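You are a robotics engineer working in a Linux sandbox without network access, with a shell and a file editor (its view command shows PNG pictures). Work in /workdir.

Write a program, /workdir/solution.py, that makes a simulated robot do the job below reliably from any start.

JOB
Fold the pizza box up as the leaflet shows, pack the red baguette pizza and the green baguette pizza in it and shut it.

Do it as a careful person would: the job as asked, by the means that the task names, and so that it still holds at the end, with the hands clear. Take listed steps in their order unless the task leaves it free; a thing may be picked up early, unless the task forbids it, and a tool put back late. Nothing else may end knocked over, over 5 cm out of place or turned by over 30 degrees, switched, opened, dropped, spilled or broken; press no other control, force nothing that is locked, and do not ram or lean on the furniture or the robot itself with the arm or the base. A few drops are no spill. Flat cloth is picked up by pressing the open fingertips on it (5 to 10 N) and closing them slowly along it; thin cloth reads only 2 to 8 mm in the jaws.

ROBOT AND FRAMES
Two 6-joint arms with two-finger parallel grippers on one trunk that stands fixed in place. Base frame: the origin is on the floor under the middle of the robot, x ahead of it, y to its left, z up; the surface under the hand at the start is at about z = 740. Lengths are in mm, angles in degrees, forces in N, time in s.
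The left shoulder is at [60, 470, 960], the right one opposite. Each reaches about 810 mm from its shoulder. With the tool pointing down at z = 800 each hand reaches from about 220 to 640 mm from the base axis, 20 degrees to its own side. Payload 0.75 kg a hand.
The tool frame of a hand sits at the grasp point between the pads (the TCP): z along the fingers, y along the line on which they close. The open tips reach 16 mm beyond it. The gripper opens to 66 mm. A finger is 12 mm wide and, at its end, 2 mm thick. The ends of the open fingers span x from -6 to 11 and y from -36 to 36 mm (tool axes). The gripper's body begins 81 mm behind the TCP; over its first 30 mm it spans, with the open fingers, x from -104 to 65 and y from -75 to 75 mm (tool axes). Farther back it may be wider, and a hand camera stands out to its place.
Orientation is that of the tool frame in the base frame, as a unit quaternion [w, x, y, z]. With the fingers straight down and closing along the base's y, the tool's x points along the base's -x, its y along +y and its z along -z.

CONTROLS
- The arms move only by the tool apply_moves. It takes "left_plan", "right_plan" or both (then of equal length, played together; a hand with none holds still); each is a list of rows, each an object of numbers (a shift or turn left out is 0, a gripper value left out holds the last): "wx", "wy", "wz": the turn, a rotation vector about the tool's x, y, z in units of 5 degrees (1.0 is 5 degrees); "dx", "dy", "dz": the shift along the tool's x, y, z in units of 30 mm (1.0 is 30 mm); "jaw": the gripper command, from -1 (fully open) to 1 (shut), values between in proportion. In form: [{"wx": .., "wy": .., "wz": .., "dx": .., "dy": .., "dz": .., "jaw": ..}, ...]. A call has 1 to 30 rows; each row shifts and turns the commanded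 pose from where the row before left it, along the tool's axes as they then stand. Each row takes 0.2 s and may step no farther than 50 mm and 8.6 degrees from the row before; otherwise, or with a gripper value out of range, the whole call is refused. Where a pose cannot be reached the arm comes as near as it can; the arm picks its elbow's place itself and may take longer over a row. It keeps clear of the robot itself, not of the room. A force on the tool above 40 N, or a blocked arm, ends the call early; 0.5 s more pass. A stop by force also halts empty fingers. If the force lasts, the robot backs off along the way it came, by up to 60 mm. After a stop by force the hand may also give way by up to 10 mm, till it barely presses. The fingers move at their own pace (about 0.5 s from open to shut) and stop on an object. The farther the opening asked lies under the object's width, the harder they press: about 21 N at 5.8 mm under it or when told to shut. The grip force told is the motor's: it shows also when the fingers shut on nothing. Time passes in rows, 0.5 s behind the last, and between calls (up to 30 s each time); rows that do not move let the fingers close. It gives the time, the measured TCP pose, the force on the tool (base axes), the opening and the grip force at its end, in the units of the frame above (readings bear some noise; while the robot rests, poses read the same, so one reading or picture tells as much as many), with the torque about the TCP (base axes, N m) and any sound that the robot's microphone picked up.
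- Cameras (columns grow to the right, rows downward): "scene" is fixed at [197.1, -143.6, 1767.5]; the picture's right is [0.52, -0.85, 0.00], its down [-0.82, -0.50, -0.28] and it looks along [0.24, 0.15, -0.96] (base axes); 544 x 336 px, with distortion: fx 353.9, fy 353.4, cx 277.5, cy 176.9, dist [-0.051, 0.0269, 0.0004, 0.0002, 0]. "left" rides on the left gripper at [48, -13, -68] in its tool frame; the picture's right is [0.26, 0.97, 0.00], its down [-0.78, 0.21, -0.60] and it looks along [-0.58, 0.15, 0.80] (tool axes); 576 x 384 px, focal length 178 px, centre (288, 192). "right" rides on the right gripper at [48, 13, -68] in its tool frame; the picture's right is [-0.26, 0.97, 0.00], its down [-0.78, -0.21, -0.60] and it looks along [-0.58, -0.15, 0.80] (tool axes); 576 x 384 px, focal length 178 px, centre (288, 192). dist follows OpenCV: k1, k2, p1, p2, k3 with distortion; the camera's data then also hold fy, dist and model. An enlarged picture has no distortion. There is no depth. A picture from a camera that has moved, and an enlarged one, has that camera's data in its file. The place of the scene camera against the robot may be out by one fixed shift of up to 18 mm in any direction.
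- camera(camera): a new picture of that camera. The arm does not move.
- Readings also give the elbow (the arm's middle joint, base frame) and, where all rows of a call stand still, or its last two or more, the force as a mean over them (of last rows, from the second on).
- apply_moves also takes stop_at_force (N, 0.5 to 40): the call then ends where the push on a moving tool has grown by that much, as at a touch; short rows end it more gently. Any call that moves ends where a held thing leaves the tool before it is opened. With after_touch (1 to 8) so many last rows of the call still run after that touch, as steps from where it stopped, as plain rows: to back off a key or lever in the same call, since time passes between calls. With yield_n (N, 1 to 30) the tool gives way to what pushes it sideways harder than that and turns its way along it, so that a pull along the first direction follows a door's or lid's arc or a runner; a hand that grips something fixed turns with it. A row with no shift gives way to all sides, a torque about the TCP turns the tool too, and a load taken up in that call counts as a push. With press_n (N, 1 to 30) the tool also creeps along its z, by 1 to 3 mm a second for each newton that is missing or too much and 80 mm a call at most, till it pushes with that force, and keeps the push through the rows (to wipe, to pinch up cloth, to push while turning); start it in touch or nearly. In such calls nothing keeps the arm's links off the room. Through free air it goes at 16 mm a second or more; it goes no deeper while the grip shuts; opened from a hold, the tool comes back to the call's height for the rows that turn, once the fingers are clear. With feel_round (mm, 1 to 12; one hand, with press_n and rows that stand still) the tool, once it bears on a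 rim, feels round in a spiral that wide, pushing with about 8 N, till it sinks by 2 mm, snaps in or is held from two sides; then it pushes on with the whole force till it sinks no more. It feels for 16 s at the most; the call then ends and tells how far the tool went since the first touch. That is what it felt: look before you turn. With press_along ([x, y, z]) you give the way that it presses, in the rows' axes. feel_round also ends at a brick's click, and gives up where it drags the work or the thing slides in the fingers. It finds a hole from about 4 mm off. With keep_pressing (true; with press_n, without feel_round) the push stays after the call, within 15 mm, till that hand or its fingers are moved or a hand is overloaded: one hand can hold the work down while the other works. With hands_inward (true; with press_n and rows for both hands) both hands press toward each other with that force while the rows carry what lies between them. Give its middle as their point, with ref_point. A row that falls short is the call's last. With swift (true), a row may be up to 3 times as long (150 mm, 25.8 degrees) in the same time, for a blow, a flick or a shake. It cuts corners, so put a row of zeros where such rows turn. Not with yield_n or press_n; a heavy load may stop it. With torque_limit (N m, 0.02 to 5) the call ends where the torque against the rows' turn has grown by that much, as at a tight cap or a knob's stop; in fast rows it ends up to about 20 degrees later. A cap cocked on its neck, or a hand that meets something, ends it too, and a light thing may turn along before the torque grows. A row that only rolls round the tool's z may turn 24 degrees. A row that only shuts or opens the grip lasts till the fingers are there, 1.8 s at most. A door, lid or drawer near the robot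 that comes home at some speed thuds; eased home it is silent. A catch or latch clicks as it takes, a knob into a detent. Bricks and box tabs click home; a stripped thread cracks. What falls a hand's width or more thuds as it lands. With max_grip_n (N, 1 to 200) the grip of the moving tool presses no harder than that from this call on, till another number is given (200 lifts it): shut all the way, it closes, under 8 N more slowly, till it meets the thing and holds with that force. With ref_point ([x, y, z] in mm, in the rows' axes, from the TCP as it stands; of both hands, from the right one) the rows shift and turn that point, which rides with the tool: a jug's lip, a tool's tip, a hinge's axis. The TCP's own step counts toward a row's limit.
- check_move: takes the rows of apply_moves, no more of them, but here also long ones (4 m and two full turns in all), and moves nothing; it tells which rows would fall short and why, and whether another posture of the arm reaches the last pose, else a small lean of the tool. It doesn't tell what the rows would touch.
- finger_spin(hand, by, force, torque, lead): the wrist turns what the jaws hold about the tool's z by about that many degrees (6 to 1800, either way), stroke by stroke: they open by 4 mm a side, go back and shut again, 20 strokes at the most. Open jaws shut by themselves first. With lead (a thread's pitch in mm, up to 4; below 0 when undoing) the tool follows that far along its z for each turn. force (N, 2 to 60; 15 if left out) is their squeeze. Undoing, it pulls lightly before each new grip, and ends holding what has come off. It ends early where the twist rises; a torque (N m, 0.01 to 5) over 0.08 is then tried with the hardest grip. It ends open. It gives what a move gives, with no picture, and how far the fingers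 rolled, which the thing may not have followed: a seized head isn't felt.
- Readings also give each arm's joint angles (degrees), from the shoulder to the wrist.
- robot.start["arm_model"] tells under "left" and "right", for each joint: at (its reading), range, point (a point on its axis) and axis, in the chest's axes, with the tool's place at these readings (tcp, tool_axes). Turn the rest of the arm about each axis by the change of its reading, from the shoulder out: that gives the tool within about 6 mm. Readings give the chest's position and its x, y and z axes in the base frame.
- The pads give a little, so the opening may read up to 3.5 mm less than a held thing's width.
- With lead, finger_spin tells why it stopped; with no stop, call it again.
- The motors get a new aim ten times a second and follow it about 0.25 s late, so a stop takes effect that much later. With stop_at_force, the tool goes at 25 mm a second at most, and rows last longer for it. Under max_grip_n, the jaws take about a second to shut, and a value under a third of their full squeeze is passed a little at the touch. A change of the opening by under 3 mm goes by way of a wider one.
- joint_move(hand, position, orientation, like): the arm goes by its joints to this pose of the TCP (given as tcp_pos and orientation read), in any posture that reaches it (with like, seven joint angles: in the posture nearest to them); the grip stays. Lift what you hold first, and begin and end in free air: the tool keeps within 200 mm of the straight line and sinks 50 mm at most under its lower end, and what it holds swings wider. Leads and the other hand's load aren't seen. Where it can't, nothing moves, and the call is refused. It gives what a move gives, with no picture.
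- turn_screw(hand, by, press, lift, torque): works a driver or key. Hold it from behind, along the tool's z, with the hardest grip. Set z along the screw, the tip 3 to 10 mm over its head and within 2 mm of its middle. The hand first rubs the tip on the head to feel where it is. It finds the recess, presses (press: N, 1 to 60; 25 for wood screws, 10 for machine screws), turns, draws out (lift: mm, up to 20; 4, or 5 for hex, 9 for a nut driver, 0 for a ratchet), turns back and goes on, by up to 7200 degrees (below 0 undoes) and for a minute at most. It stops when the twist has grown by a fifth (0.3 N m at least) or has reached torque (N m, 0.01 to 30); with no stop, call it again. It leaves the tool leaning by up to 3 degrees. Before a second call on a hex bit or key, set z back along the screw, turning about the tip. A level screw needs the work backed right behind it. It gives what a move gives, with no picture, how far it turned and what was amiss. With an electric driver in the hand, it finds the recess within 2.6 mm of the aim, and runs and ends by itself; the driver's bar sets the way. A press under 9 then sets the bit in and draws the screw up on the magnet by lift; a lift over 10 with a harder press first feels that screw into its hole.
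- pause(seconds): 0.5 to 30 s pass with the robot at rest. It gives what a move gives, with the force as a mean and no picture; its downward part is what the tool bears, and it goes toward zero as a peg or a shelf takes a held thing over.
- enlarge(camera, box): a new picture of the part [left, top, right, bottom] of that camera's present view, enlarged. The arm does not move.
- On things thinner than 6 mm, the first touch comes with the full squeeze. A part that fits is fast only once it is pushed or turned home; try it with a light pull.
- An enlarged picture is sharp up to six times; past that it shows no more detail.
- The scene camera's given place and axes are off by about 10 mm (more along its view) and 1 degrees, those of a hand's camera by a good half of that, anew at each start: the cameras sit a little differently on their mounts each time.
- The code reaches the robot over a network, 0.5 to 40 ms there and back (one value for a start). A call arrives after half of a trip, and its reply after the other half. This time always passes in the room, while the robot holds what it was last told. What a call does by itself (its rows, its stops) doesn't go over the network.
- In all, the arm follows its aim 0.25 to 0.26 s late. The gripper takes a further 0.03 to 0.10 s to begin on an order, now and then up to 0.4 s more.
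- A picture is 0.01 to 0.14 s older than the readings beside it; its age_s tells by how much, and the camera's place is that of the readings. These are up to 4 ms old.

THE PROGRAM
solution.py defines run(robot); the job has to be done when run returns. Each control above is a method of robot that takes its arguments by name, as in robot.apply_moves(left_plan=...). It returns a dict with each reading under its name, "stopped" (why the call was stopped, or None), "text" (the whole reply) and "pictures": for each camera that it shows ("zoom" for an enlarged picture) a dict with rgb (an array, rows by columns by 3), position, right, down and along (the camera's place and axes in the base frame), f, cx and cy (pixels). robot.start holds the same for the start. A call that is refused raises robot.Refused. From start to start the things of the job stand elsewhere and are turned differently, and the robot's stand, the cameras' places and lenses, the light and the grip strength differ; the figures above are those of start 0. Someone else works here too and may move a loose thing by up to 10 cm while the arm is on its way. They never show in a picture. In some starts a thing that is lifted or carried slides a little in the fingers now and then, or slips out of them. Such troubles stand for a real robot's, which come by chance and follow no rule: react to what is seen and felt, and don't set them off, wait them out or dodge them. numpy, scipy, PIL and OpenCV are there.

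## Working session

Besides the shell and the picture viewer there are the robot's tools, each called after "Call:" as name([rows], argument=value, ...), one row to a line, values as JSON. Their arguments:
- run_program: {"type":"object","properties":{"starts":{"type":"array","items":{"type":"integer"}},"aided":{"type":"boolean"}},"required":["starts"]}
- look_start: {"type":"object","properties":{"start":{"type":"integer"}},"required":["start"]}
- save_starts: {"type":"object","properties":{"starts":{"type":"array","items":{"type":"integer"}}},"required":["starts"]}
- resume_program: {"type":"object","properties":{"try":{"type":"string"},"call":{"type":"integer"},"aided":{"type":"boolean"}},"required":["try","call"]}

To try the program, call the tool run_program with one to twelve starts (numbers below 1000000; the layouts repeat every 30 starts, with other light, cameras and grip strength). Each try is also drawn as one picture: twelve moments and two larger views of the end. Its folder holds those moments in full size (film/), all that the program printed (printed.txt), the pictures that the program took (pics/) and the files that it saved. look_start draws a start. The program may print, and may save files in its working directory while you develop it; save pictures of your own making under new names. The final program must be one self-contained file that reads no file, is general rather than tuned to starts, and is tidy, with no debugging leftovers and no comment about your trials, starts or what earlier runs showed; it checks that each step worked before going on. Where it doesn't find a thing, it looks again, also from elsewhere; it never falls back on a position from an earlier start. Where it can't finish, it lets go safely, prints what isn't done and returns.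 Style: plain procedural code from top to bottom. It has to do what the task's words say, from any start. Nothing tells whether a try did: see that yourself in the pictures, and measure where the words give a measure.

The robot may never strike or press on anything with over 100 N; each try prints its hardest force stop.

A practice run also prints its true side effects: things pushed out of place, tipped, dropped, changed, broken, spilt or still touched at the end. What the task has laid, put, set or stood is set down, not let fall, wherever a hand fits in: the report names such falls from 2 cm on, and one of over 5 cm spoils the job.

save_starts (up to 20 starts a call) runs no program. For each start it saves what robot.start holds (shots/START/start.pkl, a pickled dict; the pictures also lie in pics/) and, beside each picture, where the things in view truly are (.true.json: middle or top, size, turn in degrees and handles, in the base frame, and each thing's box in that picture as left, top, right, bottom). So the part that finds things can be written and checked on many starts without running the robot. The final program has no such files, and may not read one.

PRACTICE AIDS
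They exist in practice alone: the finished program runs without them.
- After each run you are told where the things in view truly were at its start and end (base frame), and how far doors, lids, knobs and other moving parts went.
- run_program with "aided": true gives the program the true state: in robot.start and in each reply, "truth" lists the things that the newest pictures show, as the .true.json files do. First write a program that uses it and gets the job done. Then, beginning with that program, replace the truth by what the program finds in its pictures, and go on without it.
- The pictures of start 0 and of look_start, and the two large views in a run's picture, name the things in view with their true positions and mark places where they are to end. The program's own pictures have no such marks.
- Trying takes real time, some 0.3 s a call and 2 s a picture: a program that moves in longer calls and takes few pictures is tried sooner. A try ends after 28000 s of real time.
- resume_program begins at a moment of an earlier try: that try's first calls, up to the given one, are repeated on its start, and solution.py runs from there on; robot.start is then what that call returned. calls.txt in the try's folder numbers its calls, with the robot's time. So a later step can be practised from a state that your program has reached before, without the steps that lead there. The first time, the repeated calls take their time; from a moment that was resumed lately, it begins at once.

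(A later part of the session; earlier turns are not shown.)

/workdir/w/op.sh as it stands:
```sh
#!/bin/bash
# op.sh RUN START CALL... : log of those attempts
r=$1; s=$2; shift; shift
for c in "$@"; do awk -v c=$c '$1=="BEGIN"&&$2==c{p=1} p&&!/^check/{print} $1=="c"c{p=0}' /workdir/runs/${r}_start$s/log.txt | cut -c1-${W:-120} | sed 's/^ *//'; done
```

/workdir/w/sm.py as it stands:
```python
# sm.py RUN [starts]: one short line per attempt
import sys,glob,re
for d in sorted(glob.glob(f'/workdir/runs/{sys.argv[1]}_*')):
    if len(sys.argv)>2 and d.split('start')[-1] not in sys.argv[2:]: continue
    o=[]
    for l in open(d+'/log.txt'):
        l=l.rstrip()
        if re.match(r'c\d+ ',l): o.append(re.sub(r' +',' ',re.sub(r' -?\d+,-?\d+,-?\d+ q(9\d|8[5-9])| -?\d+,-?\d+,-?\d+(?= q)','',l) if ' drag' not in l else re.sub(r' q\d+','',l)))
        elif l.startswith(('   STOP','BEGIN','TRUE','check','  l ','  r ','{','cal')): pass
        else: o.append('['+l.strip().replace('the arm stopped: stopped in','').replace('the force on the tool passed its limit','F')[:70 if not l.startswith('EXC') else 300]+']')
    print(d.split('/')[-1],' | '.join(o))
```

```bash
cd /workdir; python3 w/sm.py 087 2 5 6 8 22 | sed 's/^\(087_start[0-9]*\) /\n\1 /'
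```

```text
087_start2 [the far side slipped from the fingers] | c50 lift fs l12 | c64 lift fs l12 fs=10 | c80 lift fs l11 fs=34 | c97 bend fs l12 fs=79 | c115 drag l11 404,102,-9 | c126 lift ns l12 ns=10 | c145 lift ns l11 ns=34 | c162 bend ns l7 ns=79 | c180 drag l12 386,99,-1 | c191 overfold fs l12 ffe=-12 fbe=-12 | c213 overfold ns l12 ns=84 nfe=-19 nbe=-20 | c235 ear fbe l11 fs=74 fbe=95 | c257 ear nbe l10 ns=76 nbe=93 | c279 ear ffe r10 fs=79 ffe=78 | c301 ear nfe r11 nfe=90 | c323 lift I r10 I=8 | c338 front r11 F=49 | c363 bend fs l12 fs=88 | c373 bend ns l12 ns=90 | [TEXT heard: click, click] | c384 wall r5 F=90 T=8 I=102 ffe=92 | c434 lift fw l10 I=90 fw=8 | c450 lift fw l10 fw=37 | c467 bend fw l10 fw=85 | c487 lift nw l7 nw=12 | c504 lift nw l11 nw=35 | c521 bend nw l12 nw=83 | c537 lift flap l12 flap=9 | c554 lift flap l12 flap=34 | c571 bend flap l12 flap=59 | c589 lid l5 B=19 | c618 lid l-1 B=39 lid=8 | [PIZZAS {} {'red': '575,-184,98', 'green': '569,-116,94'} [('red', '573] | c643 drag l12 402,99,0 | [ row 4 (right hand): the held thing left the tool; the commanded pose ] | c654 pack red r-2 | [z 760.0 m0.54 []] | [PIZZAS {} {'red': '572,-171,98', 'green': '569,-116,94'} [('red', '571] | c678 pack red r-2 | [z 760.0 m0.54 []] | [PIZZAS {'red': '-30,4,0'} {'green': '569,-116,94'} [('red', '369,106,7] | c702 drag l12 383,82,0 | [the green pizza is not where it should be] | c713 pack green r-2 | [z 762.0 m0.62 [array([-30.4,   3.5,  -0.4])]] | [PIZZAS {'red': '-31,3,0'} {'green': '569,-116,94'} [('red', '351,89,75] | [the green pizza is not where it should be] | c729 pack green r-3 | [z 759.0 m0.62 [array([-30.5,   3.4,   0.2])]] | [PIZZAS {'red': '-31,3,0'} {'green': '569,-116,94'} [('red', '351,89,75] | c745 pack green r-4 | [z 758.0 m0.55 [array([-30.5,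   3.4,   0.2])]] | [PIZZAS {'red': '-30,4,0', 'green': '30,-5,-1'} {} [('red', '349,89,752] | [the left hand is caught] | c769 lid l2 q84 lid=18 !T:92/9 | [the box has been moved] | c803 lid l2 q84 !T:92/9 | [the left hand is caught] | c814 lid l2 q81 !T:91/9 | [EXC Trouble('the lid does not stay shut') [('shut_box', 1967), ('until', 1111)]] | [[393, 10, 741] 3.0 ns=89? fs=89? nfe=90 ffe=90? nbe=91? fbe=95? F=90 T] | [END 2061s cpu 229 sim 1655.4 calls 849]

087_start22 c49 lift fs l11 fs=12 | c65 lift fs l12 fs=33 | c83 bend fs l12 fs=80 | c100 drag l11 416,100,-10 | c111 lift ns l12 ns=9 | c129 lift ns l10 ns=28 | c146 lift ns l9 ns=48 | c164 drag l6 401,105,-1 | c175 bend ns l11 ns=77 | c189 overfold fs l12 ffe=-13 fbe=-13 | c211 overfold ns l11 ns=80 nfe=-10 nbe=-11 | c233 ear fbe l11 fs=74 fbe=94 | c255 ear nbe l10 ns=73 nbe=90 | c277 ear ffe r10 fs=80 ffe=80 | c299 ear nfe r11 ns=77 nfe=89 | c321 lift I r10 I=4 | c338 front r11 F=51 !I:9/4 | c363 bend fs l12 fs=88 !I:9/4 | c373 bend ns l12 ns=88 !I:9/4 | [TEXT heard: click, click] | c384 wall r4 F=89 T=79 I=100 ffe=90 | [the far wing slipped from the fingers] | c439 lift fw l12 T=90 I=90 | c454 lift fw l12 fw=11 | c469 lift fw l9 fw=38 | c486 bend fw l10 fw=83 | c503 lift nw l12 nw=11 | c519 lift nw l12 nw=34 | c536 bend nw l12 nw=81 | c552 lift flap l12 flap=8 | c570 lift flap l12 flap=35 | c587 bend flap l12 flap=61 | c601 lid l11 B=16 | c624 lid l10 B=38 lid=8 | [PIZZAS {} {'red': '608,-190,127', 'green': '569,-133,122'} [('red', '6] | c649 pack red r1 | [z 758.0 m0.56 []] | [PIZZAS {'red': '33,6,180'} {'green': '569,-133,122'} [('red', '437,93,] | [the green pizza is not where it should be] | c673 pack green r5 | [z 761.0 m0.62 [array([ 32.5,   6.4, 180. ])]] | [PIZZAS {'red': '33,6,-180'} {'green': '569,-133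,122'} [('red', '437,93] | [the green pizza is not where it should be] | c689 pack green r4 | [z 760.0 m0.62 [array([  32.6,    6.4, -180. ])]] | [PIZZAS {'red': '33,6,-180'} {'green': '569,-133,122'} [('red', '437,93] | [the green pizza is not where it should be] | c705 pack green r3 | [z 760.0 m0.62 [array([  32.6,    6.4, -180. ])]] | [PIZZAS {'red': '33,6,180'} {'green': '569,-133,122'} [('red', '437,93,] | [the green pizza is not where it should be] | c721 pack green r2 | [z 761.0 m0.62 [array([ 32.5,   6.4, 180. ])]] | [PIZZAS {'red': '32,6,180'} {'green': '569,-133,122'} [('red', '437,93,] | [the green pizza is not where it should be] | c737 pack green r1 | [z 760.0 m0.62 [array([ 32.5,   6.4, 180. ])]] | [PIZZAS {'red': '33,6,-180'} {'green': '569,-133,122'} [('red', '437,93] | [the green pizza is not where it should be] | c753 pack green r-0 | [z 760.0 m0.62 [array([  32.6,    6.4, -180. ])]] | [PIZZAS {'red': '33,6,180'} {'green': '569,-133,122'} [('red', '437,93,] | c769 pack green r-1 | [z 758.0 m0.66 [array([ 32.5,   6.4, 180. ])]] | [PIZZAS {'red': '35,8,3', 'green': '-30,5,1'} {} [('red', '440,93,752',] | [the left hand is caught] | c792 lid l6 !lid:17/8 | [the left hand is caught] | c826 lid l6 q80 !lid:18/8 | [the box has been moved] | c861 drag l12 406,16,2 !lid:18/8 | [the left hand is caught] | c869 lid l6 q82 T=3 flap=54 fw=74 !T:87/3 nw:75/81 flap:63/54 | [EXC Trouble('the lid does not stay shut') [('shut_box', 1967), ('until', 1111)]] | [[421, -27, 741] 5.0 ns=89? fs=89? nfe=90 ffe=90? nbe=90? fbe=94? F=90 ] | [END 2181s cpu 234 sim 1729.2 calls 906]

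087_start5 [the far side slipped from the fingers] | c49 lift fs r11 | [the far side slipped from the fingers] | c64 lift fs r9 | c80 lift fs r9 fs=16 | c98 lift fs r10 fs=36 | c115 bend fs r11 fs=78 | c133 drag l8 416,85,-10 | c144 lift ns l12 ns=10 | c161 lift ns l10 ns=28 | [the near side slid under the fingers] | c178 lift ns l9 | [the near side slid under the fingers] | c191 lift ns l9 ns=37 | c205 drag l6 401,73,0 | c216 bend ns l9 ns=74 | c230 overfold fs l11 ffe=-8 fbe=-8 | c252 overfold ns l10 ns=79 nfe=-18 nbe=-18 | c274 ear fbe l11 fs=73 fbe=93 | c296 ear nbe l10 ns=73 nfe=-10 nbe=90 | c318 ear ffe r11 ffe=83 | c340 ear nfe r11 nfe=89 | c362 lift I r12 | c380 front r11 F=50 !I:9/3 | c405 bend fs l11 fs=86 !I:9/3 | c415 bend ns l12 ns=87 !I:9/3 | [TEXT heard: click, click] | [TEXT left hand out of reach, approached as far as the arm can: row 2 (] | [the arm stopped: it fell short] | c425 wall r7 F=90 T=14 I=101 ffe=91 | [the far wing slipped from the fingers] | c479 lift fw l12 T=90 I=90 | [the far wing slipped from the fingers] | c494 lift fw l12 | c509 lift fw l12 fw=11 | c525 lift fw l10 fw=39 | c542 bend fw l10 fw=83 | c559 lift nw l12 nw=12 | c576 lift nw l12 nw=36 | c593 bend nw l12 nw=86 | c610 lift flap l12 flap=8 | c626 lift flap l12 flap=36 | c643 bend flap l12 flap=61 | [ row 2 (right hand): F at 40 N (the readings are from after the stop);] | c660 lid l11 | [ row 2 (right hand): F at 40 N (the readings are from after the stop);] | c687 lid l11 | [ row 4 (right hand): F at 40 N (the readings are from after the stop);] | c714 lid l11 | c738 lid l11 B=19 | c763 lid l11 B=39 lid=8 | [PIZZAS {} {'red': '339,-297,105', 'green': '349,-366,99'} [('red', '34] | c793 pack red r4 | [z 759.0 m0.57 []] | [PIZZAS {'red': '30,7,180'} {'green': '352,-363,99'} [('red',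 '403,73,7] | [the green pizza is not where it should be] | c819 pack green r7 | [z 761.0 m0.59 [array([ 29.7,   6.6, 179.7])]] | [PIZZAS {'red': '30,7,180'} {'green': '349,-366,99'} [('red', '403,73,7] | c838 pack green r6 | [z 761.0 m0.63 [array([ 29.7,   6.6, 179.7])]] | [PIZZAS {'red': '30,6,180', 'green': '-31,8,180'} {} [('red', '403,73,7] | [the left hand is caught] | c863 lid l6 q83 !lid:18/8 | [the box has been moved] | c898 drag l12 366,21,-4 !lid:17/8 | [the left hand is caught] | c906 lid l6 q84 B=48 | c943 drag l12 397,95,-2 !lid:19/8 fw:77/83 | [the left hand is caught] | c956 lid l6 q82 !lid:18/8 fw:76/83 | [EXC Trouble('the lid does not stay shut') [('shut_box', 1967), ('until', 1111)]] | [[406, 52, 741] -1.0 ns=90? fs=89? nfe=90? ffe=90? nbe=90? fbe=91? F=90] | [END 2243s cpu 178 sim 1879.3 calls 992]

087_start6 c50 lift ns l12 ns=9 | c66 lift ns l11 ns=34 | c83 bend ns l6 ns=77 | c100 drag l12 462,175,30 | c111 lift fs l12 fs=7 | c128 lift fs l12 fs=34 | c146 bend fs l12 fs=80 | c166 overfold fs l12 ffe=-14 fbe=-16 | c189 overfold ns l12 ns=82 nfe=-14 nbe=-15 | c212 drag l12 372,207,0 | c223 ear fbe l7 fs=76 fbe=96 | c248 drag l12 431,115,20 fs=90 | c259 ear nbe l8 ns=76 nbe=87 | c283 drag l12 400,145,-9 | c294 ear ffe r10 fs=81 ffe=81 | c316 ear nfe r11 nfe=90 | c338 lift I l8 I=7 | c356 drag l12 402,101,10 fs=90 | c367 front r11 F=51 | c392 bend fs l12 | c402 bend ns l12 ns=88 | [ row 1 (left hand): F at 40 N (the readings are from after the stop); ] | c413 wall r5 T=41 I=49 !T:56/41 | c451 bend fs l12 !T:56/41 | c461 bend ns l12 !T:56/41 | [TEXT heard: click, click] | c471 wall r7 F=91 T=29 I=100 ffe=90 | [ row 4 (left hand): F at 40 N (the readings are from after the stop); ] | c517 lift fw l11 T=90 I=90 | [the far wing slipped from the fingers] |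 c534 lift fw l11 fw=15 !fw:4/15 | c551 lift fw l10 fw=31 | c568 bend fw l10 fw=85 | c585 drag l12 418,100,0 | c596 lift nw l12 nw=11 | c612 lift nw l12 nw=36 | c629 bend nw l12 nw=85 | [the flap slipped from the fingers] | c648 lift flap l12 | c664 lift flap l12 flap=10 | c681 lift flap l12 flap=36 | c698 bend flap l12 flap=62 | c718 lid l11 B=19 | c746 lid l9 B=40 lid=8 | [PIZZAS {} {'red': '318,-161,32', 'green': '260,-193,27'} [('red', '313] | [the red pizza is not where it should be] | c771 pack red l2 | [z None m0.72 []] | [PIZZAS {} {'red': '318,-161,32', 'green': '260,-193,27'} [('red', '313] | [the red pizza is not where it should be] | c789 pack red l1 | [z None m0.72 []] | [PIZZAS {} {'red': '318,-161,32', 'green': '260,-193,27'} [('red', '313] | [the red pizza is not where it should be] | c807 pack red l-0 | [z None m0.72 []] | [PIZZAS {} {'red': '318,-161,32', 'green': '260,-193,27'} [('red', '313] | [the red pizza is not where it should be] | c825 pack red l-1 | [z None m0.72 []] | [PIZZAS {} {'red': '318,-161,32', 'green': '260,-193,27'} [('red', '313] | c843 pack red l-2 | [z 759.0 m0.54 []] | [PIZZAS {'red': '2,-31,89'} {'green': '259,-192,27'} [('red', '415,58,7] | c869 drag l12 431,53,10 | [the green pizza is not where it should be] | c882 pack green r-9 | [z 759.0 m0.65 [array([  1.9, -30.9,  89.4])]] | [PIZZAS {'red': '3,-31,90'} {'green': '259,-192,27'} [('red', '433,22,7] | [the green pizza is not where it should be] | c898 pack green r-10 | [z 760.0 m0.65 [array([  2.8, -31.2,  89.8])]] | [PIZZAS {'red': '3,-31,90'} {'green': '259,-192,27'} [('red', '433,22,7] | [the green pizza is not where it should be] | c914 pack green r-11 | [z 760.0 m0.65 [array([  2.8, -31.2,  89.8])]] | [PIZZAS {'red': '3,-31,90'} {'green': '259,-192,27'} [('red', '433,22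,7] | [the green pizza is not where it should be] | c930 pack green r-12 | [z 760.0 m0.65 [array([  2.8, -31.2,  89.8])]] | [PIZZAS {'red': '3,-31,90'} {'green': '259,-192,27'} [('red', '433,22,7] | [the green pizza is not where it should be] | c946 pack green r-13 | [z 760.0 m0.65 [array([  2.8, -31.2,  89.8])]] | [PIZZAS {'red': '3,-31,90'} {'green': '259,-192,27'} [('red', '433,22,7] | [EXC Trouble('the pizzas do not lie in the box') [('pack_pizzas', 1961), ('until', 1111)]] | [[426, 52, 741] 10.0 ns=90? fs=89? nfe=90 ffe=90? nbe=88? fbe=94? F=90?] | [END 2447s cpu 353 sim 1998.0 calls 963]

087_start8 [the far side slipped from the fingers] | c49 lift fs l9 | c65 lift fs l9 fs=13 | c80 lift fs l9 fs=33 | c97 bend fs l11 fs=81 | c115 drag l11 414,100,-10 | c126 lift ns l11 | c143 lift ns l12 ns=16 | c160 lift ns l9 ns=35 | c178 drag l4 402,103,0 | c189 bend ns l11 ns=78 | c209 overfold fs l12 ffe=-12 fbe=-11 | c231 overfold ns l11 nfe=-11 nbe=-11 | c253 ear fbe l11 fs=74 fbe=94 | c275 ear nbe l10 ns=74 nbe=90 | c297 ear ffe r10 fs=78 ffe=80 | c319 ear nfe r11 nfe=90 | c341 lift I r6 I=4 | c358 drag l12 418,99,-10 ns=88 | c369 front r11 F=51 | c394 bend fs l10 fs=87 | c404 bend ns l12 | c415 drag l12 384,102,0 | [TEXT heard: click, click] | c426 wall r7 F=90 T=68 I=100 ffe=92 | [the far wing slipped from the fingers] | c482 lift fw l10 T=90 I=90 | c498 lift fw l10 fw=14 | c514 lift fw l10 fw=40 | c531 bend fw l10 fw=83 | c557 drag l12 417,116,0 | [the near wing slid under the fingers] | c568 lift nw l12 | c582 lift nw l12 nw=11 | c599 lift nw l12 nw=36 | c616 bend nw l12 nw=83 | c630 lift flap l12 flap=8 | c647 lift flap l12 flap=32 | c664 bend flap l12 flap=63 | c681 lid l9 B=18 | c707 lid l8 B=37 lid=9 | [PIZZAS {} {'red': '482,-228,0', 'green': '413,-224,-5'} [('red',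 '485,] | c732 drag l12 388,101,-1 | c743 pack red r1 | [z 759.0 m0.56 []] | [PIZZAS {'red': '33,9,0'} {'green': '413,-224,-5'} [('red', '423,113,75] | [the green pizza is not where it should be] | c767 pack green r5 | [z 762.0 m0.62 [array([33. ,  9.4, -0.5])]] | [PIZZAS {'red': '33,9,0'} {'green': '413,-224,-5'} [('red', '423,113,75] | [the green pizza is not where it should be] | c783 pack green r5 | [z 762.0 m0.62 [array([33. ,  9.3, -0.5])]] | [PIZZAS {'red': '33,9,0'} {'green': '413,-224,-5'} [('red', '423,113,75] | [the green pizza is not where it should be] | c799 pack green r5 | [z 762.0 m0.62 [array([33. ,  9.3, -0.5])]] | [PIZZAS {'red': '33,9,0'} {'green': '413,-224,-5'} [('red', '423,113,75] | [the green pizza is not where it should be] | c815 pack green r4 | [z 761.0 m0.62 [array([33. ,  9.3, -0.5])]] | [PIZZAS {'red': '33,9,0'} {'green': '413,-224,-5'} [('red', '423,113,75] | [the green pizza is not where it should be] | c831 pack green r4 | [z 761.0 m0.62 [array([33. ,  9.3, -0.5])]] | [PIZZAS {'red': '33,9,0'} {'green': '413,-224,-5'} [('red', '423,113,75] | [the green pizza is not where it should be] | c847 pack green r4 | [z 761.0 m0.62 [array([33. ,  9.4, -0.5])]] | [PIZZAS {'red': '33,9,0'} {'green': '413,-224,-5'} [('red', '423,113,75] | [the green pizza is not where it should be] | c863 pack green r3 | [z 761.0 m0.62 [array([33. ,  9.3, -0.5])]] | [PIZZAS {'red': '33,9,0'} {'green': '413,-224,-5'} [('red', '423,113,75] | [the green pizza is not where it should be] | c879 pack green r3 | [z 761.0 m0.62 [array([33. ,  9.4, -0.5])]] | [PIZZAS {'red': '33,9,0'} {'green': '413,-224,-5'} [('red', '423,113,75] | [the green pizza is not where it should be] | c895 pack green r3 | [z 761.0 m0.62 [array([33. ,  9.3, -0.5])]] | [PIZZAS {'red': '33,9,0'} {'green':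 '413,-224,-5'} [('red', '423,113,75] | [EXC Trouble('the pizzas do not lie in the box') [('pack_pizzas', 1961), ('until', 1111)]] | [[390, 103, 741] 0.0 ns=90? fs=90? nfe=90? ffe=90? nbe=90 fbe=92 F=90? ] | [END 2220s cpu 262 sim 1720.5 calls 912]
```

```bash
cd /workdir; w/op.sh 087 0 142 159 173 234; w/op.sh 087 4 115 131 174 191
```

```text
BEGIN 142 lift ns
l landed (0, 1) 22 -92,21,3 e 1,-1,-1 f -6,4,24 o 64,0 
l level -2.1 -36 -92,21,3 e 2,-1,-1 f -8,2,22 o 64,0 
l level -2.7 -34 -92,21,3 e 1,-1,-1 f -4,0,20 o 64,0 
l level -3.2 42 -92,21,4 e 1,-1,-2 f -1,-1,15 o 66,0 
STOP 151 row 4 (left hand): 40 N at 40 N (the readings
the arm stopped: stopped in row 4 (left hand): the force on the tool passed its limit at 40 N (the readings are from aft
TRUE [428, 100, 742] -10.0 fs=78?
c142 lift ns l12 427,97,-10 q97 
BEGIN 159 lift ns
l landed (0, 1) 22 -92,1,3 e 1,-1,-1 f -4,3,21 o 65,0 
l level -2.1 -35 -92,1,3 e 1,-1,-1 f -7,2,21 o 64,0 
l level -2.7 -22 -92,1,3 e 1,-1,-1 f -5,-1,18 o 64,0 
l level -3.2 40 -92,2,4 e 1,-1,-2 f -1,-3,16 o 66,1 
l grip -88,0,4 e 2,0,-2 f -11,5,23 o 25,21 
the near side slid under the fingers
STOP 169 row 2 (left hand): 40 N at 40 N (the readings
the arm stopped: stopped in row 2 (left hand): the force on the tool passed its limit at 40 N (the readings are from aft
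TRUE [458, 94, 742] -8.0 fs=77?
c159 lift ns l12 458,91,-8 q97 
BEGIN 173 lift ns
l landed (0, 1) 22 -92,1,3 e 1,-1,-1 f -2,1,18 o 65,0 
l level -2.1 -31 -92,1,3 e 1,0,-1 f -5,1,20 o 65,0 
l level -2.7 25 -92,1,3 e 1,-1,-1 f -3,-4,18 o 66,0 
l grip -88,-1,4 e 1,1,-1 f -10,3,20 o 42,21 
the near side slid under the fingers
TRUE [489, 88, 742] -8.0 fs=77?
c173 lift ns l12 489,85,-8 q97 
BEGIN 234 lift ns
l landed (28, 1) 22 -91,14,5 e -1,1,0 f -2,2,16 o 66,0 ffe=1
l level -2.1 9 -91,14,5 e -1,1,0 f -7,1,20 o 66,0 
l grip -89,15,5 e 2,1,0 f -11,2,21 o 43,21 ffe=4
the near side slid under the fingers
TRUE [608, 92, 742] 1.0 fs=76? ffe=3?
c234 lift ns l7 608,89,1 q94 
BEGIN 115 lift ns
l landed (0, 1) 22 -92,2,2 e 0,-2,1 f -3,5,19 o 66,0 
l level -2.1 -34 -91,2,2 e 0,-2,1 f -8,3,22 o 65,0 
l level -2.7 -31 -91,2,2 e 0,-2,0 f -5,1,21 o 65,0 
l level -3.2 33 -91,2,2 e 0,-2,0 f -2,-2,18 o 66,0 
l grip -87,2,2 e 1,-2,0 f -9,5,21 o 55,19 
l 11 -81,4,0 e -5,-4,3 f 1,-3,12 o 29,0 
the near side slipped from the fingers
TRUE [390, 102, 742] 0.0 fs=80?
c115 lift ns l12 386,102,0 q97  !nw:0/7
BEGIN 131 lift ns
l landed (0, -1) 22 -91,1,2 e 0,-1,1 f 0,0,16 o 66,0 
l level -2.1 -32 -91,1,2 e -1,-1,1 f -5,-1,20 o 65,0 
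l level -2.7 36 -90,1,2 e -1,-1,1 f -2,-1,20 o 66,0 
l grip -87,0,2 e 0,0,1 f -10,4,21 o 58,16 
l 11 -80,2,1 e -7,-2,3 f 0,-4,8 o 32,0 
the near side slipped from the fingers
TRUE [386, 102, 741] -1.0 fs=80?
c131 lift ns l12 382,102,-1 q97  !nw:0/7
BEGIN 174 lift ns
l landed (0, 1) 22 -92,-19,2 e 1,-1,1 f -2,5,19 o 66,0 
l level -2.1 -33 -92,-18,2 e 1,-1,1 f -6,1,20 o 65,0 
l level -2.7 -33 -92,-19,2 e 1,-1,1 f -6,0,19 o 65,0 
l level -3.2 33 -91,-18,2 e 0,-2,0 f -3,0,20 o 66,0 
l grip -89,-18,2 e 2,-2,0 f -10,5,22 o 54,19 
l 11 -82,-15,-1 e -4,-4,4 f -1,-3,12 o 27,0 
the near side slipped from the fingers
TRUE [385, 102, 742] 0.0 fs=80?
c174 lift ns l12 380,102,-1 q97  !nw:0/7
BEGIN 191 lift ns
l landed (0, -1) 22 -93,20,2 e 2,0,1 f -1,0,18 o 66,0 
l level -2.1 -32 -93,20,2 e 1,0,1 f -5,-1,21 o 65,0 
l level -2.7 -32 -93,20,2 e 2,0,1 f -6,-1,18 o 65,0 
l level -3.2 -18 -93,20,2 e 2,0,0 f -3,-1,18 o 65,0 
l level -3.8 37 -93,20,2 e 1,0,0 f -4,-1,20 o 66,0 
l grip -90,19,2 e 4,1,1 f -9,6,23 o 50,15 
l 11 -86,18,2 e 3,2,1 f -5,-1,15 o 50,17 ns=14
l 22 -86,18,2 e 3,2,1 f -3,0,16 o 50,16 ns=25
STOP 205 row 2 (left hand): the held thing left the tool
TRUE [390, 100, 741] -1.0 ns=9? fs=80?
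c191 lift ns l6 386,99,-1 q97 ns=10 !nw:0/7
```

```bash
cd /workdir; cat w/lf.py; python3 w/lf.py 087 first | cut -c1-150
```

```text
# lf.py RUN [first|second]: one line per lift
import sys,glob,re
for d in sorted(glob.glob(f'/workdir/runs/{sys.argv[1]}_start*')):
    cur=None
    for l in open(d+'/log.txt'):
        w=l.split()
        if not w: continue
        if w[0]=='BEGIN': cur=[d.split('start')[1],w[1],w[-1]] if w[2]=='lift' else None; first=False
        elif cur is None: continue
        elif re.match(r'c\d+$',w[0]):
            if len(sys.argv)<3 or (sys.argv[2]=='first')==first: print(' '.join(cur),'=>',' '.join(w[6:])[:24])
            cur=None
        elif w[0] in 'lr' and ' o ' in l:
            f=w[w.index('f')+1].split(','); o=w[w.index('o')+1]
            if w[1]=='landed': continue
            if w[1]=='level': first=True; cur=[x for x in cur if not x.startswith('L')]+['L'+w[3]]
            else: cur.append(f"{w[1][0] if w[1][0].isalpha() else ''}{o}/{max(abs(int(f[0])),abs(int(f[1])))},{f[2]}")
        elif w[0]=='STOP': cur.append('STOP40' if '40 N' in l else 'left')
        elif 'slipped' in l: cur.append('SLIP')
        elif 'slid' in l: cur.append('SLID')
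0 50 fs L-11 g59,13/9,18 31,0/4,18 SLIP => 
0 65 fs L23 g39,21/10,19 SLID => 
0 79 fs L36 g50,21/10,20 50,22/6,21 50,21/5,21 left => fs=9
0 142 ns L42 STOP40 => 
0 159 ns L40 g25,21/11,23 SLID STOP40 => 
0 173 ns L25 g42,21/10,20 SLID => 
0 188 ns L39 g41,22/7,18 SLID => 
0 203 ns L37 g39,20/9,21 SLID => 
0 219 ns L14 g38,22/9,21 SLID => 
0 234 ns L9 g43,21/11,21 SLID => 
0 248 ns L-6 g47,20/11,21 44,21/8,22 44,21/6,20 => ns=9
1 50 fs L29 g56,17/12,19 26,1/5,21 SLIP => 
1 64 fs L36 g48,18/10,19 47,17/9,17 47,17/3,20 => fs=19
1 132 ns L39 g50,16/12,24 50,16/5,18 50,16/3,15 => ns=10
1 330 I L-5 g54,18/10,19 53,17/4,18 49,16/9,21 => I=6
1 452 fw L2 g48,16/8,17 42,16/8,15 41,17/5,16 => T=90 I=90 fw=7
10 134 fs L-0 g58,16/7,18 38,0/3,18 SLIP => 
10 149 fs L37 g50,19/9,18 50,19/6,17 50,19/7,18 left => fs=20
10 210 ns L32 g56,16/8,21 56,16/6,19 36,0/1,8 SLIP => ns=4
10 227 ns L36 g55,17/9,20 50,19/7,17 50,20/6,19 left => ns=13
2 50 fs L12 g60,16/8,17 12,1/5,21 SLIP => 
2 64 fs L34 g51,17/9,20 51,17/7,17 50,16/5,18 => fs=10
2 126 ns L-13 g55,17/11,24 53,15/4,17 50,15/4,16 left => ns=10
2 323 I L-15 g53,16/10,20 48,16/7,18 48,15/7,17 => I=8
2 434 fw L36 g48,17/11,18 47,17/6,18 42,17/4,18 => I=90 fw=8
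2 487 nw L-1 g50,17/11,22 42,16/8,17 42,16/6,16 => nw=12
2 537 flap L33 g46,15/7,16 38,17/4,15 37,16/5,21 => flap=9
21 48 ns L1 g58,14/10,19 50,14/6,16 50,14/10,22 left => ns=9
22 49 fs L39 g54,16/10,21 53,14/7,15 49,15/4,18 => fs=12
22 111 ns L37 g50,20/10,21 47,20/6,20 46,21/7,21 => ns=9
22 321 I L28 g53,15/11,23 52,15/4,18 48,14/4,17 => I=4
22 439 fw L4 g53,16/9,17 52,15/4,17 0,6/4,14 SLIP => T=90 I=90
22 454 fw L-14 g52,17/11,17 52,15/3,19 42,19/4,17 => fw=11
22 503 nw L35 g48,18/9,16 47,12/5,16 42,14/9,24 => nw=11
22 552 flap L31 g48,17/10,21 43,17/4,17 42,15/6,19 => flap=8
3 51 fs L10 g54,16/7,17 20,0/1,15 SLIP => 
3 66 fs L33 g51,18/7,16 50,18/7,17 50,18/4,19 left => fs=13
3 138 ns L20 g58,15/8,19 51,17/6,15 50,17/5,20 left => ns=8
3 351 I L7 g56,18/10,16 47,19/7,17 47,18/8,17 => I=6
4 49 fs L-3 g52,16/8,15 50,16/4,14 50,16/6,15 left => fs=12
4 115 ns L33 g55,19/9,21 29,0/3,12 SLIP => !nw:0/7
4 131 ns L36 g58,16/10,21 32,0/4,8 SLIP => !nw:0/7
4 146 ns L-3 g56,15/9,21 12,0/2,6 SLIP => !nw:0/7
4 174 ns L33 g54,19/10,22 27,0/3,12 SLIP => !nw:0/7
4 191 ns L37 g50,15/9,23 50,17/5,15 50,16/3,16 left => ns=10 !nw:0/7
5 49 fs L-0 g59,17/9,17 20,0/4,20 SLIP => 
5 64 fs L13 g52,12/8,18 48,16/5,13 0,22/1,8 SLIP => 
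5 80 fs L24 g56,16/9,19 50,15/4,18 50,16/5,15 left => fs=16
5 144 ns L40 g54,20/10,24 52,14/7,21 49,19/6,20 => ns=10
5 362 I L0 g55,19/10,20 53,16/5,20 53,17/7,21 => 
5 479 fw L26 g49,15/10,20 16,2/5,22 SLIP => T=90 I=90
5 494 fw L24 g51,17/11,20 51,16/2,20 9,0/7,18 SLIP => 
5 509 fw L30 g48,15/10,19 43,16/6,15 42,16/6,17 => fw=11
5 559 nw L-11 g46,20/10,24 42,23/7,19 42,22/6,19 => nw=12
5 610 flap L13 g51,17/6,24 43,15/6,16 42,16/5,19 => flap=8
6 50 ns L35 g54,15/10,19 52,14/7,17 50,16/4,18 => ns=9
6 111 fs L1 g51,19/8,15 50,19/7,17 50,18/6,20 => fs=7
6 338 I L8 g56,18/9,16 47,17/7,15 47,17/7,19 => I=7
6 517 fw L17 g52,16/10,18 STOP40 => T=90 I=90
6 534 fw L-9 g50,19/10,18 49,17/5,17 0,23/1,13 SLIP => fw=15 !fw:4/15
6 596 nw L-9 g47,18/9,20 45,13/6,17 42,18/6,21 => nw=11
6 648 flap L-4 g52,16/7,21 34,0/3,12 0,9/1,8 SLIP => 
6 664 flap L24 g51,16/8,20 42,19/4,17 42,19/6,20 => flap=10
8 49 fs L34 g54,15/11,20 53,14/6,16 18,0/2,14 SLIP => 
8 65 fs L1 g50,14/8,16 50,15/5,15 50,14/4,16 => fs=13
8 126 ns L40 g51,19/10,21 50,17/6,18 50,17/6,19 => 
8 143 ns L-3 g53,14/11,25 50,13/5,16 49,14/4,14 => ns=16
8 341 I L43 g54,19/9,20 54,18/5,19 53,17/6,19 => I=4
8 482 fw L32 g51,16/12,20 51,15/2,20 0,16/2,10 SLIP => T=90 I=90
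8 498 fw L19 g47,15/12,19 42,20/5,16 42,20/8,14 => fw=14
8 568 nw L32 g36,13/5,9 SLID => 
8 582 nw L37 g44,15/12,24 44,14/6,16 42,14/5,15 => nw=11
8 630 flap L17 g51,17/8,20 42,16/4,15 42,15/4,24 => flap=8
9 50 fs L35 g58,16/11,19 51,12/7,16 50,16/7,14 => fs=9
9 138 ns L0 g57,17/9,20 51,18/7,19 50,19/7,21 => ns=11
9 347 I L28 g56,17/9,17 48,20/6,17 48,20/6,18 => I=6
```

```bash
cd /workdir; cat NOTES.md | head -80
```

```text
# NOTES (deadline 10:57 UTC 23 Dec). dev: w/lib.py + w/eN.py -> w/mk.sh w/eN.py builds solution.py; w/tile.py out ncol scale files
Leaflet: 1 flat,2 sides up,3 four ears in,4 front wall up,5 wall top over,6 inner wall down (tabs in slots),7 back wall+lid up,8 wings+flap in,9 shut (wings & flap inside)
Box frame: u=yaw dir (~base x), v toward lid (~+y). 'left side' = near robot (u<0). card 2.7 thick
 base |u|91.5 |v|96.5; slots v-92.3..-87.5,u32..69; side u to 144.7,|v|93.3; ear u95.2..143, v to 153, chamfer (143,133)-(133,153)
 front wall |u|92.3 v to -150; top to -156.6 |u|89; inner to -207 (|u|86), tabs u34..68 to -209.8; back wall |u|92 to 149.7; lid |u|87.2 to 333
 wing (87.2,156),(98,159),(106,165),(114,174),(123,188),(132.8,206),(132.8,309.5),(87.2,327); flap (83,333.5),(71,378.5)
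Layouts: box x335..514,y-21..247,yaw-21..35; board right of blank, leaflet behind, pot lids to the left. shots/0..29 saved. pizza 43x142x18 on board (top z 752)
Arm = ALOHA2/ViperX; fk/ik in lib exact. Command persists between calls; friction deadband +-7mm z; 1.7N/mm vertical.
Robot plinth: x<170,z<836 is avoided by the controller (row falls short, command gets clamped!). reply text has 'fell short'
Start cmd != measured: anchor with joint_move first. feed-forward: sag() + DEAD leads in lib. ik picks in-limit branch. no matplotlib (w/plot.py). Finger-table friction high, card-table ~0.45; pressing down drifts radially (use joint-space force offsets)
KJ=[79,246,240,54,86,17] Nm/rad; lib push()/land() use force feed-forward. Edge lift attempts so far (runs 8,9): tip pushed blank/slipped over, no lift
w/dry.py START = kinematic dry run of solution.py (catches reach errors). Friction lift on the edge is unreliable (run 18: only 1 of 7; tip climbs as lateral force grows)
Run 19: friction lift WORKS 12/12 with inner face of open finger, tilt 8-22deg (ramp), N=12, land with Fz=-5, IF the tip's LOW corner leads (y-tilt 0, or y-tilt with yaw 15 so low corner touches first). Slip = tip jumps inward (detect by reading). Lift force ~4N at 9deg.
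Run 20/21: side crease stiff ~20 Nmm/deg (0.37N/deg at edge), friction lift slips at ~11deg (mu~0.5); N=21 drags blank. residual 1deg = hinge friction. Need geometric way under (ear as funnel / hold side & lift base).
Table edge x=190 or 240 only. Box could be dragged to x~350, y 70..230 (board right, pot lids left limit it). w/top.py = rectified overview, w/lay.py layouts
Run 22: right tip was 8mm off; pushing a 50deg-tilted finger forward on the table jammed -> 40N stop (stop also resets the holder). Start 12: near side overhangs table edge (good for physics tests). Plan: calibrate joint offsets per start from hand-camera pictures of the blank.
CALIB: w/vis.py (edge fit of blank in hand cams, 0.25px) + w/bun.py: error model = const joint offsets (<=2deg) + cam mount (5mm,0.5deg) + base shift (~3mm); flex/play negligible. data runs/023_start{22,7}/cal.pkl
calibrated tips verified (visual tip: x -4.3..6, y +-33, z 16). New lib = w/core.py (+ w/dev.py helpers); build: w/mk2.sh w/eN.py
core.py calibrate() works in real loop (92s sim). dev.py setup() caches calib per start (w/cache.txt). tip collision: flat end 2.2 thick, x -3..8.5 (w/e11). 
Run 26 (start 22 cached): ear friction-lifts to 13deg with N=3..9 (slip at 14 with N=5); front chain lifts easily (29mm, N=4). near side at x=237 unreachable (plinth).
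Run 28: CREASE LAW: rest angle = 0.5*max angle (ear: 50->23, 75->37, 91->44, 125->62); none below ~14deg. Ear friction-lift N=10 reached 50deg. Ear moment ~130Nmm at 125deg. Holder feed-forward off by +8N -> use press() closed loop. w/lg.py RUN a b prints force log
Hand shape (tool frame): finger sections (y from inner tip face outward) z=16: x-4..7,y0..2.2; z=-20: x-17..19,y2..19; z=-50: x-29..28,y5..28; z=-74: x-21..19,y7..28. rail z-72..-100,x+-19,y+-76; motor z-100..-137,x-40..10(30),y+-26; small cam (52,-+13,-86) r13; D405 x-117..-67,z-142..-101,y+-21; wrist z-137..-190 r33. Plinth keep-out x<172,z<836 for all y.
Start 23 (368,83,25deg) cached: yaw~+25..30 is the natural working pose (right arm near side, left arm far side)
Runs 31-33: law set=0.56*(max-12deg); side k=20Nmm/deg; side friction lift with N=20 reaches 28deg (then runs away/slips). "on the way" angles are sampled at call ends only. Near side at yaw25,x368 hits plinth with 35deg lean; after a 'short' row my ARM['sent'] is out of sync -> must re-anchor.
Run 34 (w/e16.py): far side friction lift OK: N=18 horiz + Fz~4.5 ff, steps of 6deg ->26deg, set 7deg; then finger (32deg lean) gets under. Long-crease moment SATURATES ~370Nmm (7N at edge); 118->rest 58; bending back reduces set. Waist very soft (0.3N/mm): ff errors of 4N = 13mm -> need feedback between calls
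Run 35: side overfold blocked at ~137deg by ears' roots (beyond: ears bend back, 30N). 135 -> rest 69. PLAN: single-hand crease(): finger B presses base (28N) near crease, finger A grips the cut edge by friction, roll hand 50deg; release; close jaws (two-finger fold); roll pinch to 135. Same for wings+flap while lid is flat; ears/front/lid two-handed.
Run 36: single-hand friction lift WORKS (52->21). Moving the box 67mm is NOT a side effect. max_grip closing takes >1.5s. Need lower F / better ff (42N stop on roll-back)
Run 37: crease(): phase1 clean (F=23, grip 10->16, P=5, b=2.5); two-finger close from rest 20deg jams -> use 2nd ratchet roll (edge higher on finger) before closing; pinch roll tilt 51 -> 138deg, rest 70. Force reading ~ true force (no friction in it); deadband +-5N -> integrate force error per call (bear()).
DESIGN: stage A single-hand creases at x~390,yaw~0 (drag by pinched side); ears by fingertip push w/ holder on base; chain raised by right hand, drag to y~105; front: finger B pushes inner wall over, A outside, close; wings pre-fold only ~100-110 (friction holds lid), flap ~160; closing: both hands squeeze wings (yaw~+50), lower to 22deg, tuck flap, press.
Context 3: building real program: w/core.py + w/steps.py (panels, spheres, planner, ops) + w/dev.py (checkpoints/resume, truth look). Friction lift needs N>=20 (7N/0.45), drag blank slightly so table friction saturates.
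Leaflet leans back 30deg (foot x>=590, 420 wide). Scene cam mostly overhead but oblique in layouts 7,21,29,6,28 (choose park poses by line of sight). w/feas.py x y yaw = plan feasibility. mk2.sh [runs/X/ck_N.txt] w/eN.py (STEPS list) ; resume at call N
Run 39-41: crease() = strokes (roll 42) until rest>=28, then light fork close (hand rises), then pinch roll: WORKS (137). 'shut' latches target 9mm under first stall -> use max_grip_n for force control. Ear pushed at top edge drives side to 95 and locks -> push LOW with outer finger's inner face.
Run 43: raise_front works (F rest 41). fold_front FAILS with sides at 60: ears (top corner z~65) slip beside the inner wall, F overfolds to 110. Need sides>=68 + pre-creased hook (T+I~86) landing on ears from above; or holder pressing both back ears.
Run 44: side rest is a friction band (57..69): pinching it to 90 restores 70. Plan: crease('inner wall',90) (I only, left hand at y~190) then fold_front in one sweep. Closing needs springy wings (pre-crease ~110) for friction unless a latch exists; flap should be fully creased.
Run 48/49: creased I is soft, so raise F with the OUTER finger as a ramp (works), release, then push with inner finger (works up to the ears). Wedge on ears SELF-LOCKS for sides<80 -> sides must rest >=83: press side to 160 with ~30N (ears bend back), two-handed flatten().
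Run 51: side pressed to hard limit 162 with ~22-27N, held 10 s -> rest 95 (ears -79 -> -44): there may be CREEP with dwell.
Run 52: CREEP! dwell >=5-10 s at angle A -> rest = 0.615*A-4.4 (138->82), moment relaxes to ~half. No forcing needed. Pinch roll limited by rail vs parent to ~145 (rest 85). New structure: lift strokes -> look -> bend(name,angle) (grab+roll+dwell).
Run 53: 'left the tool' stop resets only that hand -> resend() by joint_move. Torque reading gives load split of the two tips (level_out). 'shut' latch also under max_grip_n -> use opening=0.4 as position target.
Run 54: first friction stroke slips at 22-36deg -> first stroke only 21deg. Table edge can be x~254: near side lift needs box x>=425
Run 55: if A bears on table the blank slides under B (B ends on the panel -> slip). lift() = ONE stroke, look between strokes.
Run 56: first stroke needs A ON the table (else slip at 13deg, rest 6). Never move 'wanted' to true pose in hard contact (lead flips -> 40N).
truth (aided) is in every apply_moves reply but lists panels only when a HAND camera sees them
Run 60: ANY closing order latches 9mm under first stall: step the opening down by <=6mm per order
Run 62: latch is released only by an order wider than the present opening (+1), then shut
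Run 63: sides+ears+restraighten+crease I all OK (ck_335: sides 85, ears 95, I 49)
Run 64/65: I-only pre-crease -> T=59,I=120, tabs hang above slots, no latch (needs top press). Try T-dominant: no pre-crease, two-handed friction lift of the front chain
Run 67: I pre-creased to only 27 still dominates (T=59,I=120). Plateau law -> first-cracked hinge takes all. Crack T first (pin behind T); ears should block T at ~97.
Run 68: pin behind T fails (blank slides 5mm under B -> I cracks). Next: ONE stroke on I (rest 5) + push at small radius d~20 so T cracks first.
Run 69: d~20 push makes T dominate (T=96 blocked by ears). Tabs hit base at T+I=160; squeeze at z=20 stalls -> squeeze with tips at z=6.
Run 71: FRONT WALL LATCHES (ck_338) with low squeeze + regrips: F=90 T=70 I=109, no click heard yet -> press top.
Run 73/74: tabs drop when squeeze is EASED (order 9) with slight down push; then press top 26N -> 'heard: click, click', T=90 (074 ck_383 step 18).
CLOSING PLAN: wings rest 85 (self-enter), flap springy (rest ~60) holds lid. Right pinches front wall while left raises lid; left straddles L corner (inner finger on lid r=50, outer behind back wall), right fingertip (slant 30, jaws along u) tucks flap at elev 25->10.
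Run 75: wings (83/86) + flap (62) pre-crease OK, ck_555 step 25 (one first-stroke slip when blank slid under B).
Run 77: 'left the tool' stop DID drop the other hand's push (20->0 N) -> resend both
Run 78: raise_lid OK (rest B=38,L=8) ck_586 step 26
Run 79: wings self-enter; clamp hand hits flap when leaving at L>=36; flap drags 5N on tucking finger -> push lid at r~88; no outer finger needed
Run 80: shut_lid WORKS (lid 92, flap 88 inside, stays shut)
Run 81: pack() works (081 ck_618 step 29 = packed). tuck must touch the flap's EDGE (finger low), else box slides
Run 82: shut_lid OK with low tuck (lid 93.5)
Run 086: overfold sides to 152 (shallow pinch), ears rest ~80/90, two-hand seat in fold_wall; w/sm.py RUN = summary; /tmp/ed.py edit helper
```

```bash
cd /workdir; w/op.sh 087 4 245 264; w/op.sh 087 10 283;  w/op.sh 087 22 189 792; w/op.sh 087 1 485 501 514
```

```text
BEGIN 245 overfold fs
l shut 93,2,37 e -2,-2,7 f 5,-4,1 o 2,33 fs=89
l 21 80,3,35 e -2,-3,1 f 0,-2,6 o 2,33 fs=110
l 42 68,3,27 e -1,-3,2 f -1,1,13 o 2,33 fs=134
l  50,-2,11 e 11,2,13 f 1,-1,3 o 10,1 fs=122
l  47,-2,7 e 11,2,13 f 2,0,3 o 10,1 fs=118
l  47,-1,7 e 9,1,10 f 3,-1,6 o 10,0 
l  47,-1,7 e 8,1,9 f 0,-2,4 o 10,0 
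l  47,-1,8 e 8,1,9 f 0,-1,2 o 10,0 
l  52,4,8 e 3,-4,8 f -1,0,0 o 10,2 
the left hand is caught
TRUE [387, 101, 742] 1.0 ns=76? fs=80?
c245 overfold fs l12 382,100,1 q97  !nw:0/7
BEGIN 264 overfold fs
l shut 93,4,37 e -1,-4,7 f 5,-3,1 o 2,33 fs=89
l 21 80,4,35 e -2,-4,1 f 1,-1,7 o 2,33 fs=110
l 42 68,3,27 e -1,-3,2 f -3,4,16 o 2,33 fs=133
l  52,-4,13 e 10,4,11 f 2,1,3 o 10,1 fs=122
l  47,-1,7 e 11,0,13 f 3,-2,4 o 10,0 fs=117
l  47,-1,7 e 10,0,10 f 1,1,6 o 10,1 
l  46,0,7 e 9,0,9 f -1,0,3 o 10,0 
l  46,0,7 e 9,0,9 f -1,0,2 o 10,0 
the left hand is caught
TRUE [372, 100, 742] 2.0 ns=76? fs=80?
c264 overfold fs l12 367,99,2 q97  !nw:0/7
BEGIN 283 overfold fs
l shut 87,11,28 e 4,-11,16 f 5,-3,-1 o 2,33 fs=88 nfe=-1 nbe=-1
l 21 78,11,27 e 0,-11,9 f 0,0,7 o 2,33 fs=109
l 42 69,10,21 e -2,-9,8 f -1,2,11 o 2,33 fs=132
l  49,-2,11 e 12,2,12 f 1,0,0 o 10,1 fs=118
l  49,-3,11 e 10,3,10 f 1,0,3 o 10,1 
l  48,-2,8 e 9,2,10 f 2,-1,5 o 9,0 fs=120
l  47,-2,7 e 8,2,9 f 1,-1,3 o 9,0 
l  49,-1,8 e 7,1,9 f 1,-2,0 o 10,1 fs=118
the left hand is caught
TRUE [396, 133, 742] 2.0 ns=80? fs=81?
c283 overfold fs l12 399,135,3 q96 
BEGIN 189 overfold fs
l shut 93,24,39 e -1,-3,5 f 4,-4,0 o 2,26 fs=89
l 21 79,24,37 e -2,-4,0 f 0,-1,6 o 2,26 fs=110
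l 42 67,22,28 e -1,-2,1 f -4,4,17 o 2,27 fs=134
l  63,23,21 e -2,-3,3 f 5,0,8 o 12,4 fs=138 ffe=-3 fbe=-3
l  60,23,19 e -2,-3,2 f 5,2,15 o 13,6 fs=140 ffe=-7 fbe=-7
l  58,23,17 e -2,-3,1 f 8,1,16 o 13,7 fs=144 ffe=-15 fbe=-15
l  57,23,17 e -2,-3,0 f 8,2,18 o 14,8 ffe=-19 fbe=-19
l  57,23,16 e -1,-2,1 f 7,3,17 o 13,8 fs=147 ffe=-23 fbe=-23
l  56,23,16 e -1,-3,1 f 6,2,17 o 13,8 ffe=-26 fbe=-26
l  50,17,15 e 5,3,2 f 5,2,18 o 13,8 fs=148 ffe=-28 fbe=-28
l  50,17,15 e 6,3,2 f 5,3,20 o 13,7 
l  50,17,15 e 6,3,2 f 2,4,18 o 13,7 ffe=-31 fbe=-31
TRUE [396, 104, 741] 0.0 ns=77? fs=82? ffe=-13? fbe=-13?
c189 overfold fs l12 394,101,-1 q97 ffe=-13 fbe=-13
BEGIN 792 lid
r clamps -2,-92,20 e 2,-1,1 f -1,-2,5 o 9,26 
l  0,188,199 e 0,3,1 f 0,0,-2 o 0,19 lid=10
l  -2,80,220 e 2,2,0 f -3,1,0 o 0,19 B=85 lid=14
l  0,38,173 e 0,3,-2 f 0,1,2 o 0,20 B=90 lid=27
l  1,33,146 e -1,-1,0 f 1,0,3 o 0,20 lid=36
l  2,26,135 e -2,-1,-11 f -6,5,16 o 0,20 nbe=92 lid=40
l  6,20,124 e -6,1,-15 f -5,8,24 o 0,19 nbe=94 fbe=94 nw=79 fw=79
the left hand is caught
TRUE [408, 67, 741] -4.0 ns=89? fs=89? nfe=90 ffe=90? nbe=90? fbe=94? F=90? T=88 I=91? B=41? lid=17 nw=78 fw=78 flap=60
c792 lid l6 406,63,-4 q88  !lid:17/8
BEGIN 485 bend fw
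STOP 490 row 8 (left hand): the held thing left the tool
l shut 95,258,26 e -7,-2,-3 f 7,-3,12 o 12,23 fw=51
l shut 86,260,20 e 1,-4,3 f 2,0,9 o 14,30 fw=37
the fingers did not shut on the far wing
TRUE [382, 105, 742] 11.0 ns=90? fs=90? nfe=90? ffe=90? nbe=96? fbe=94? F=90? T=91? I=89? fw=34
c485 bend fw l10 385,105,11 q90 T=2
BEGIN 501 lift fw
l landed (15, 1) 48 78,235,4 e 1,1,1 f -1,1,18 o 49,0 
l grip 68,234,4 e 6,1,1 f 0,1,16 o 25,6 fw=58
the far wing slid under the fingers
TRUE [383, 104, 742] 12.0 ns=90? fs=90? nfe=90? ffe=90? nbe=96? fbe=94? F=90? T=91? I=89? fw=34
c501 lift fw l9 386,103,12 q90 
BEGIN 514 lift fw
l landed (15, 1) 48 78,276,3 e 1,-1,1 f 1,2,18 o 49,0 
l grip 66,276,4 e 8,0,1 f -5,1,18 o 24,8 fw=61
the far wing slid under the fingers
TRUE [383, 102, 742] 13.0 ns=90? fs=90? nfe=90? ffe=90? nbe=96? fbe=94? F=90? T=91? I=89? fw=36
c514 lift fw l9 386,101,13 q89 
```

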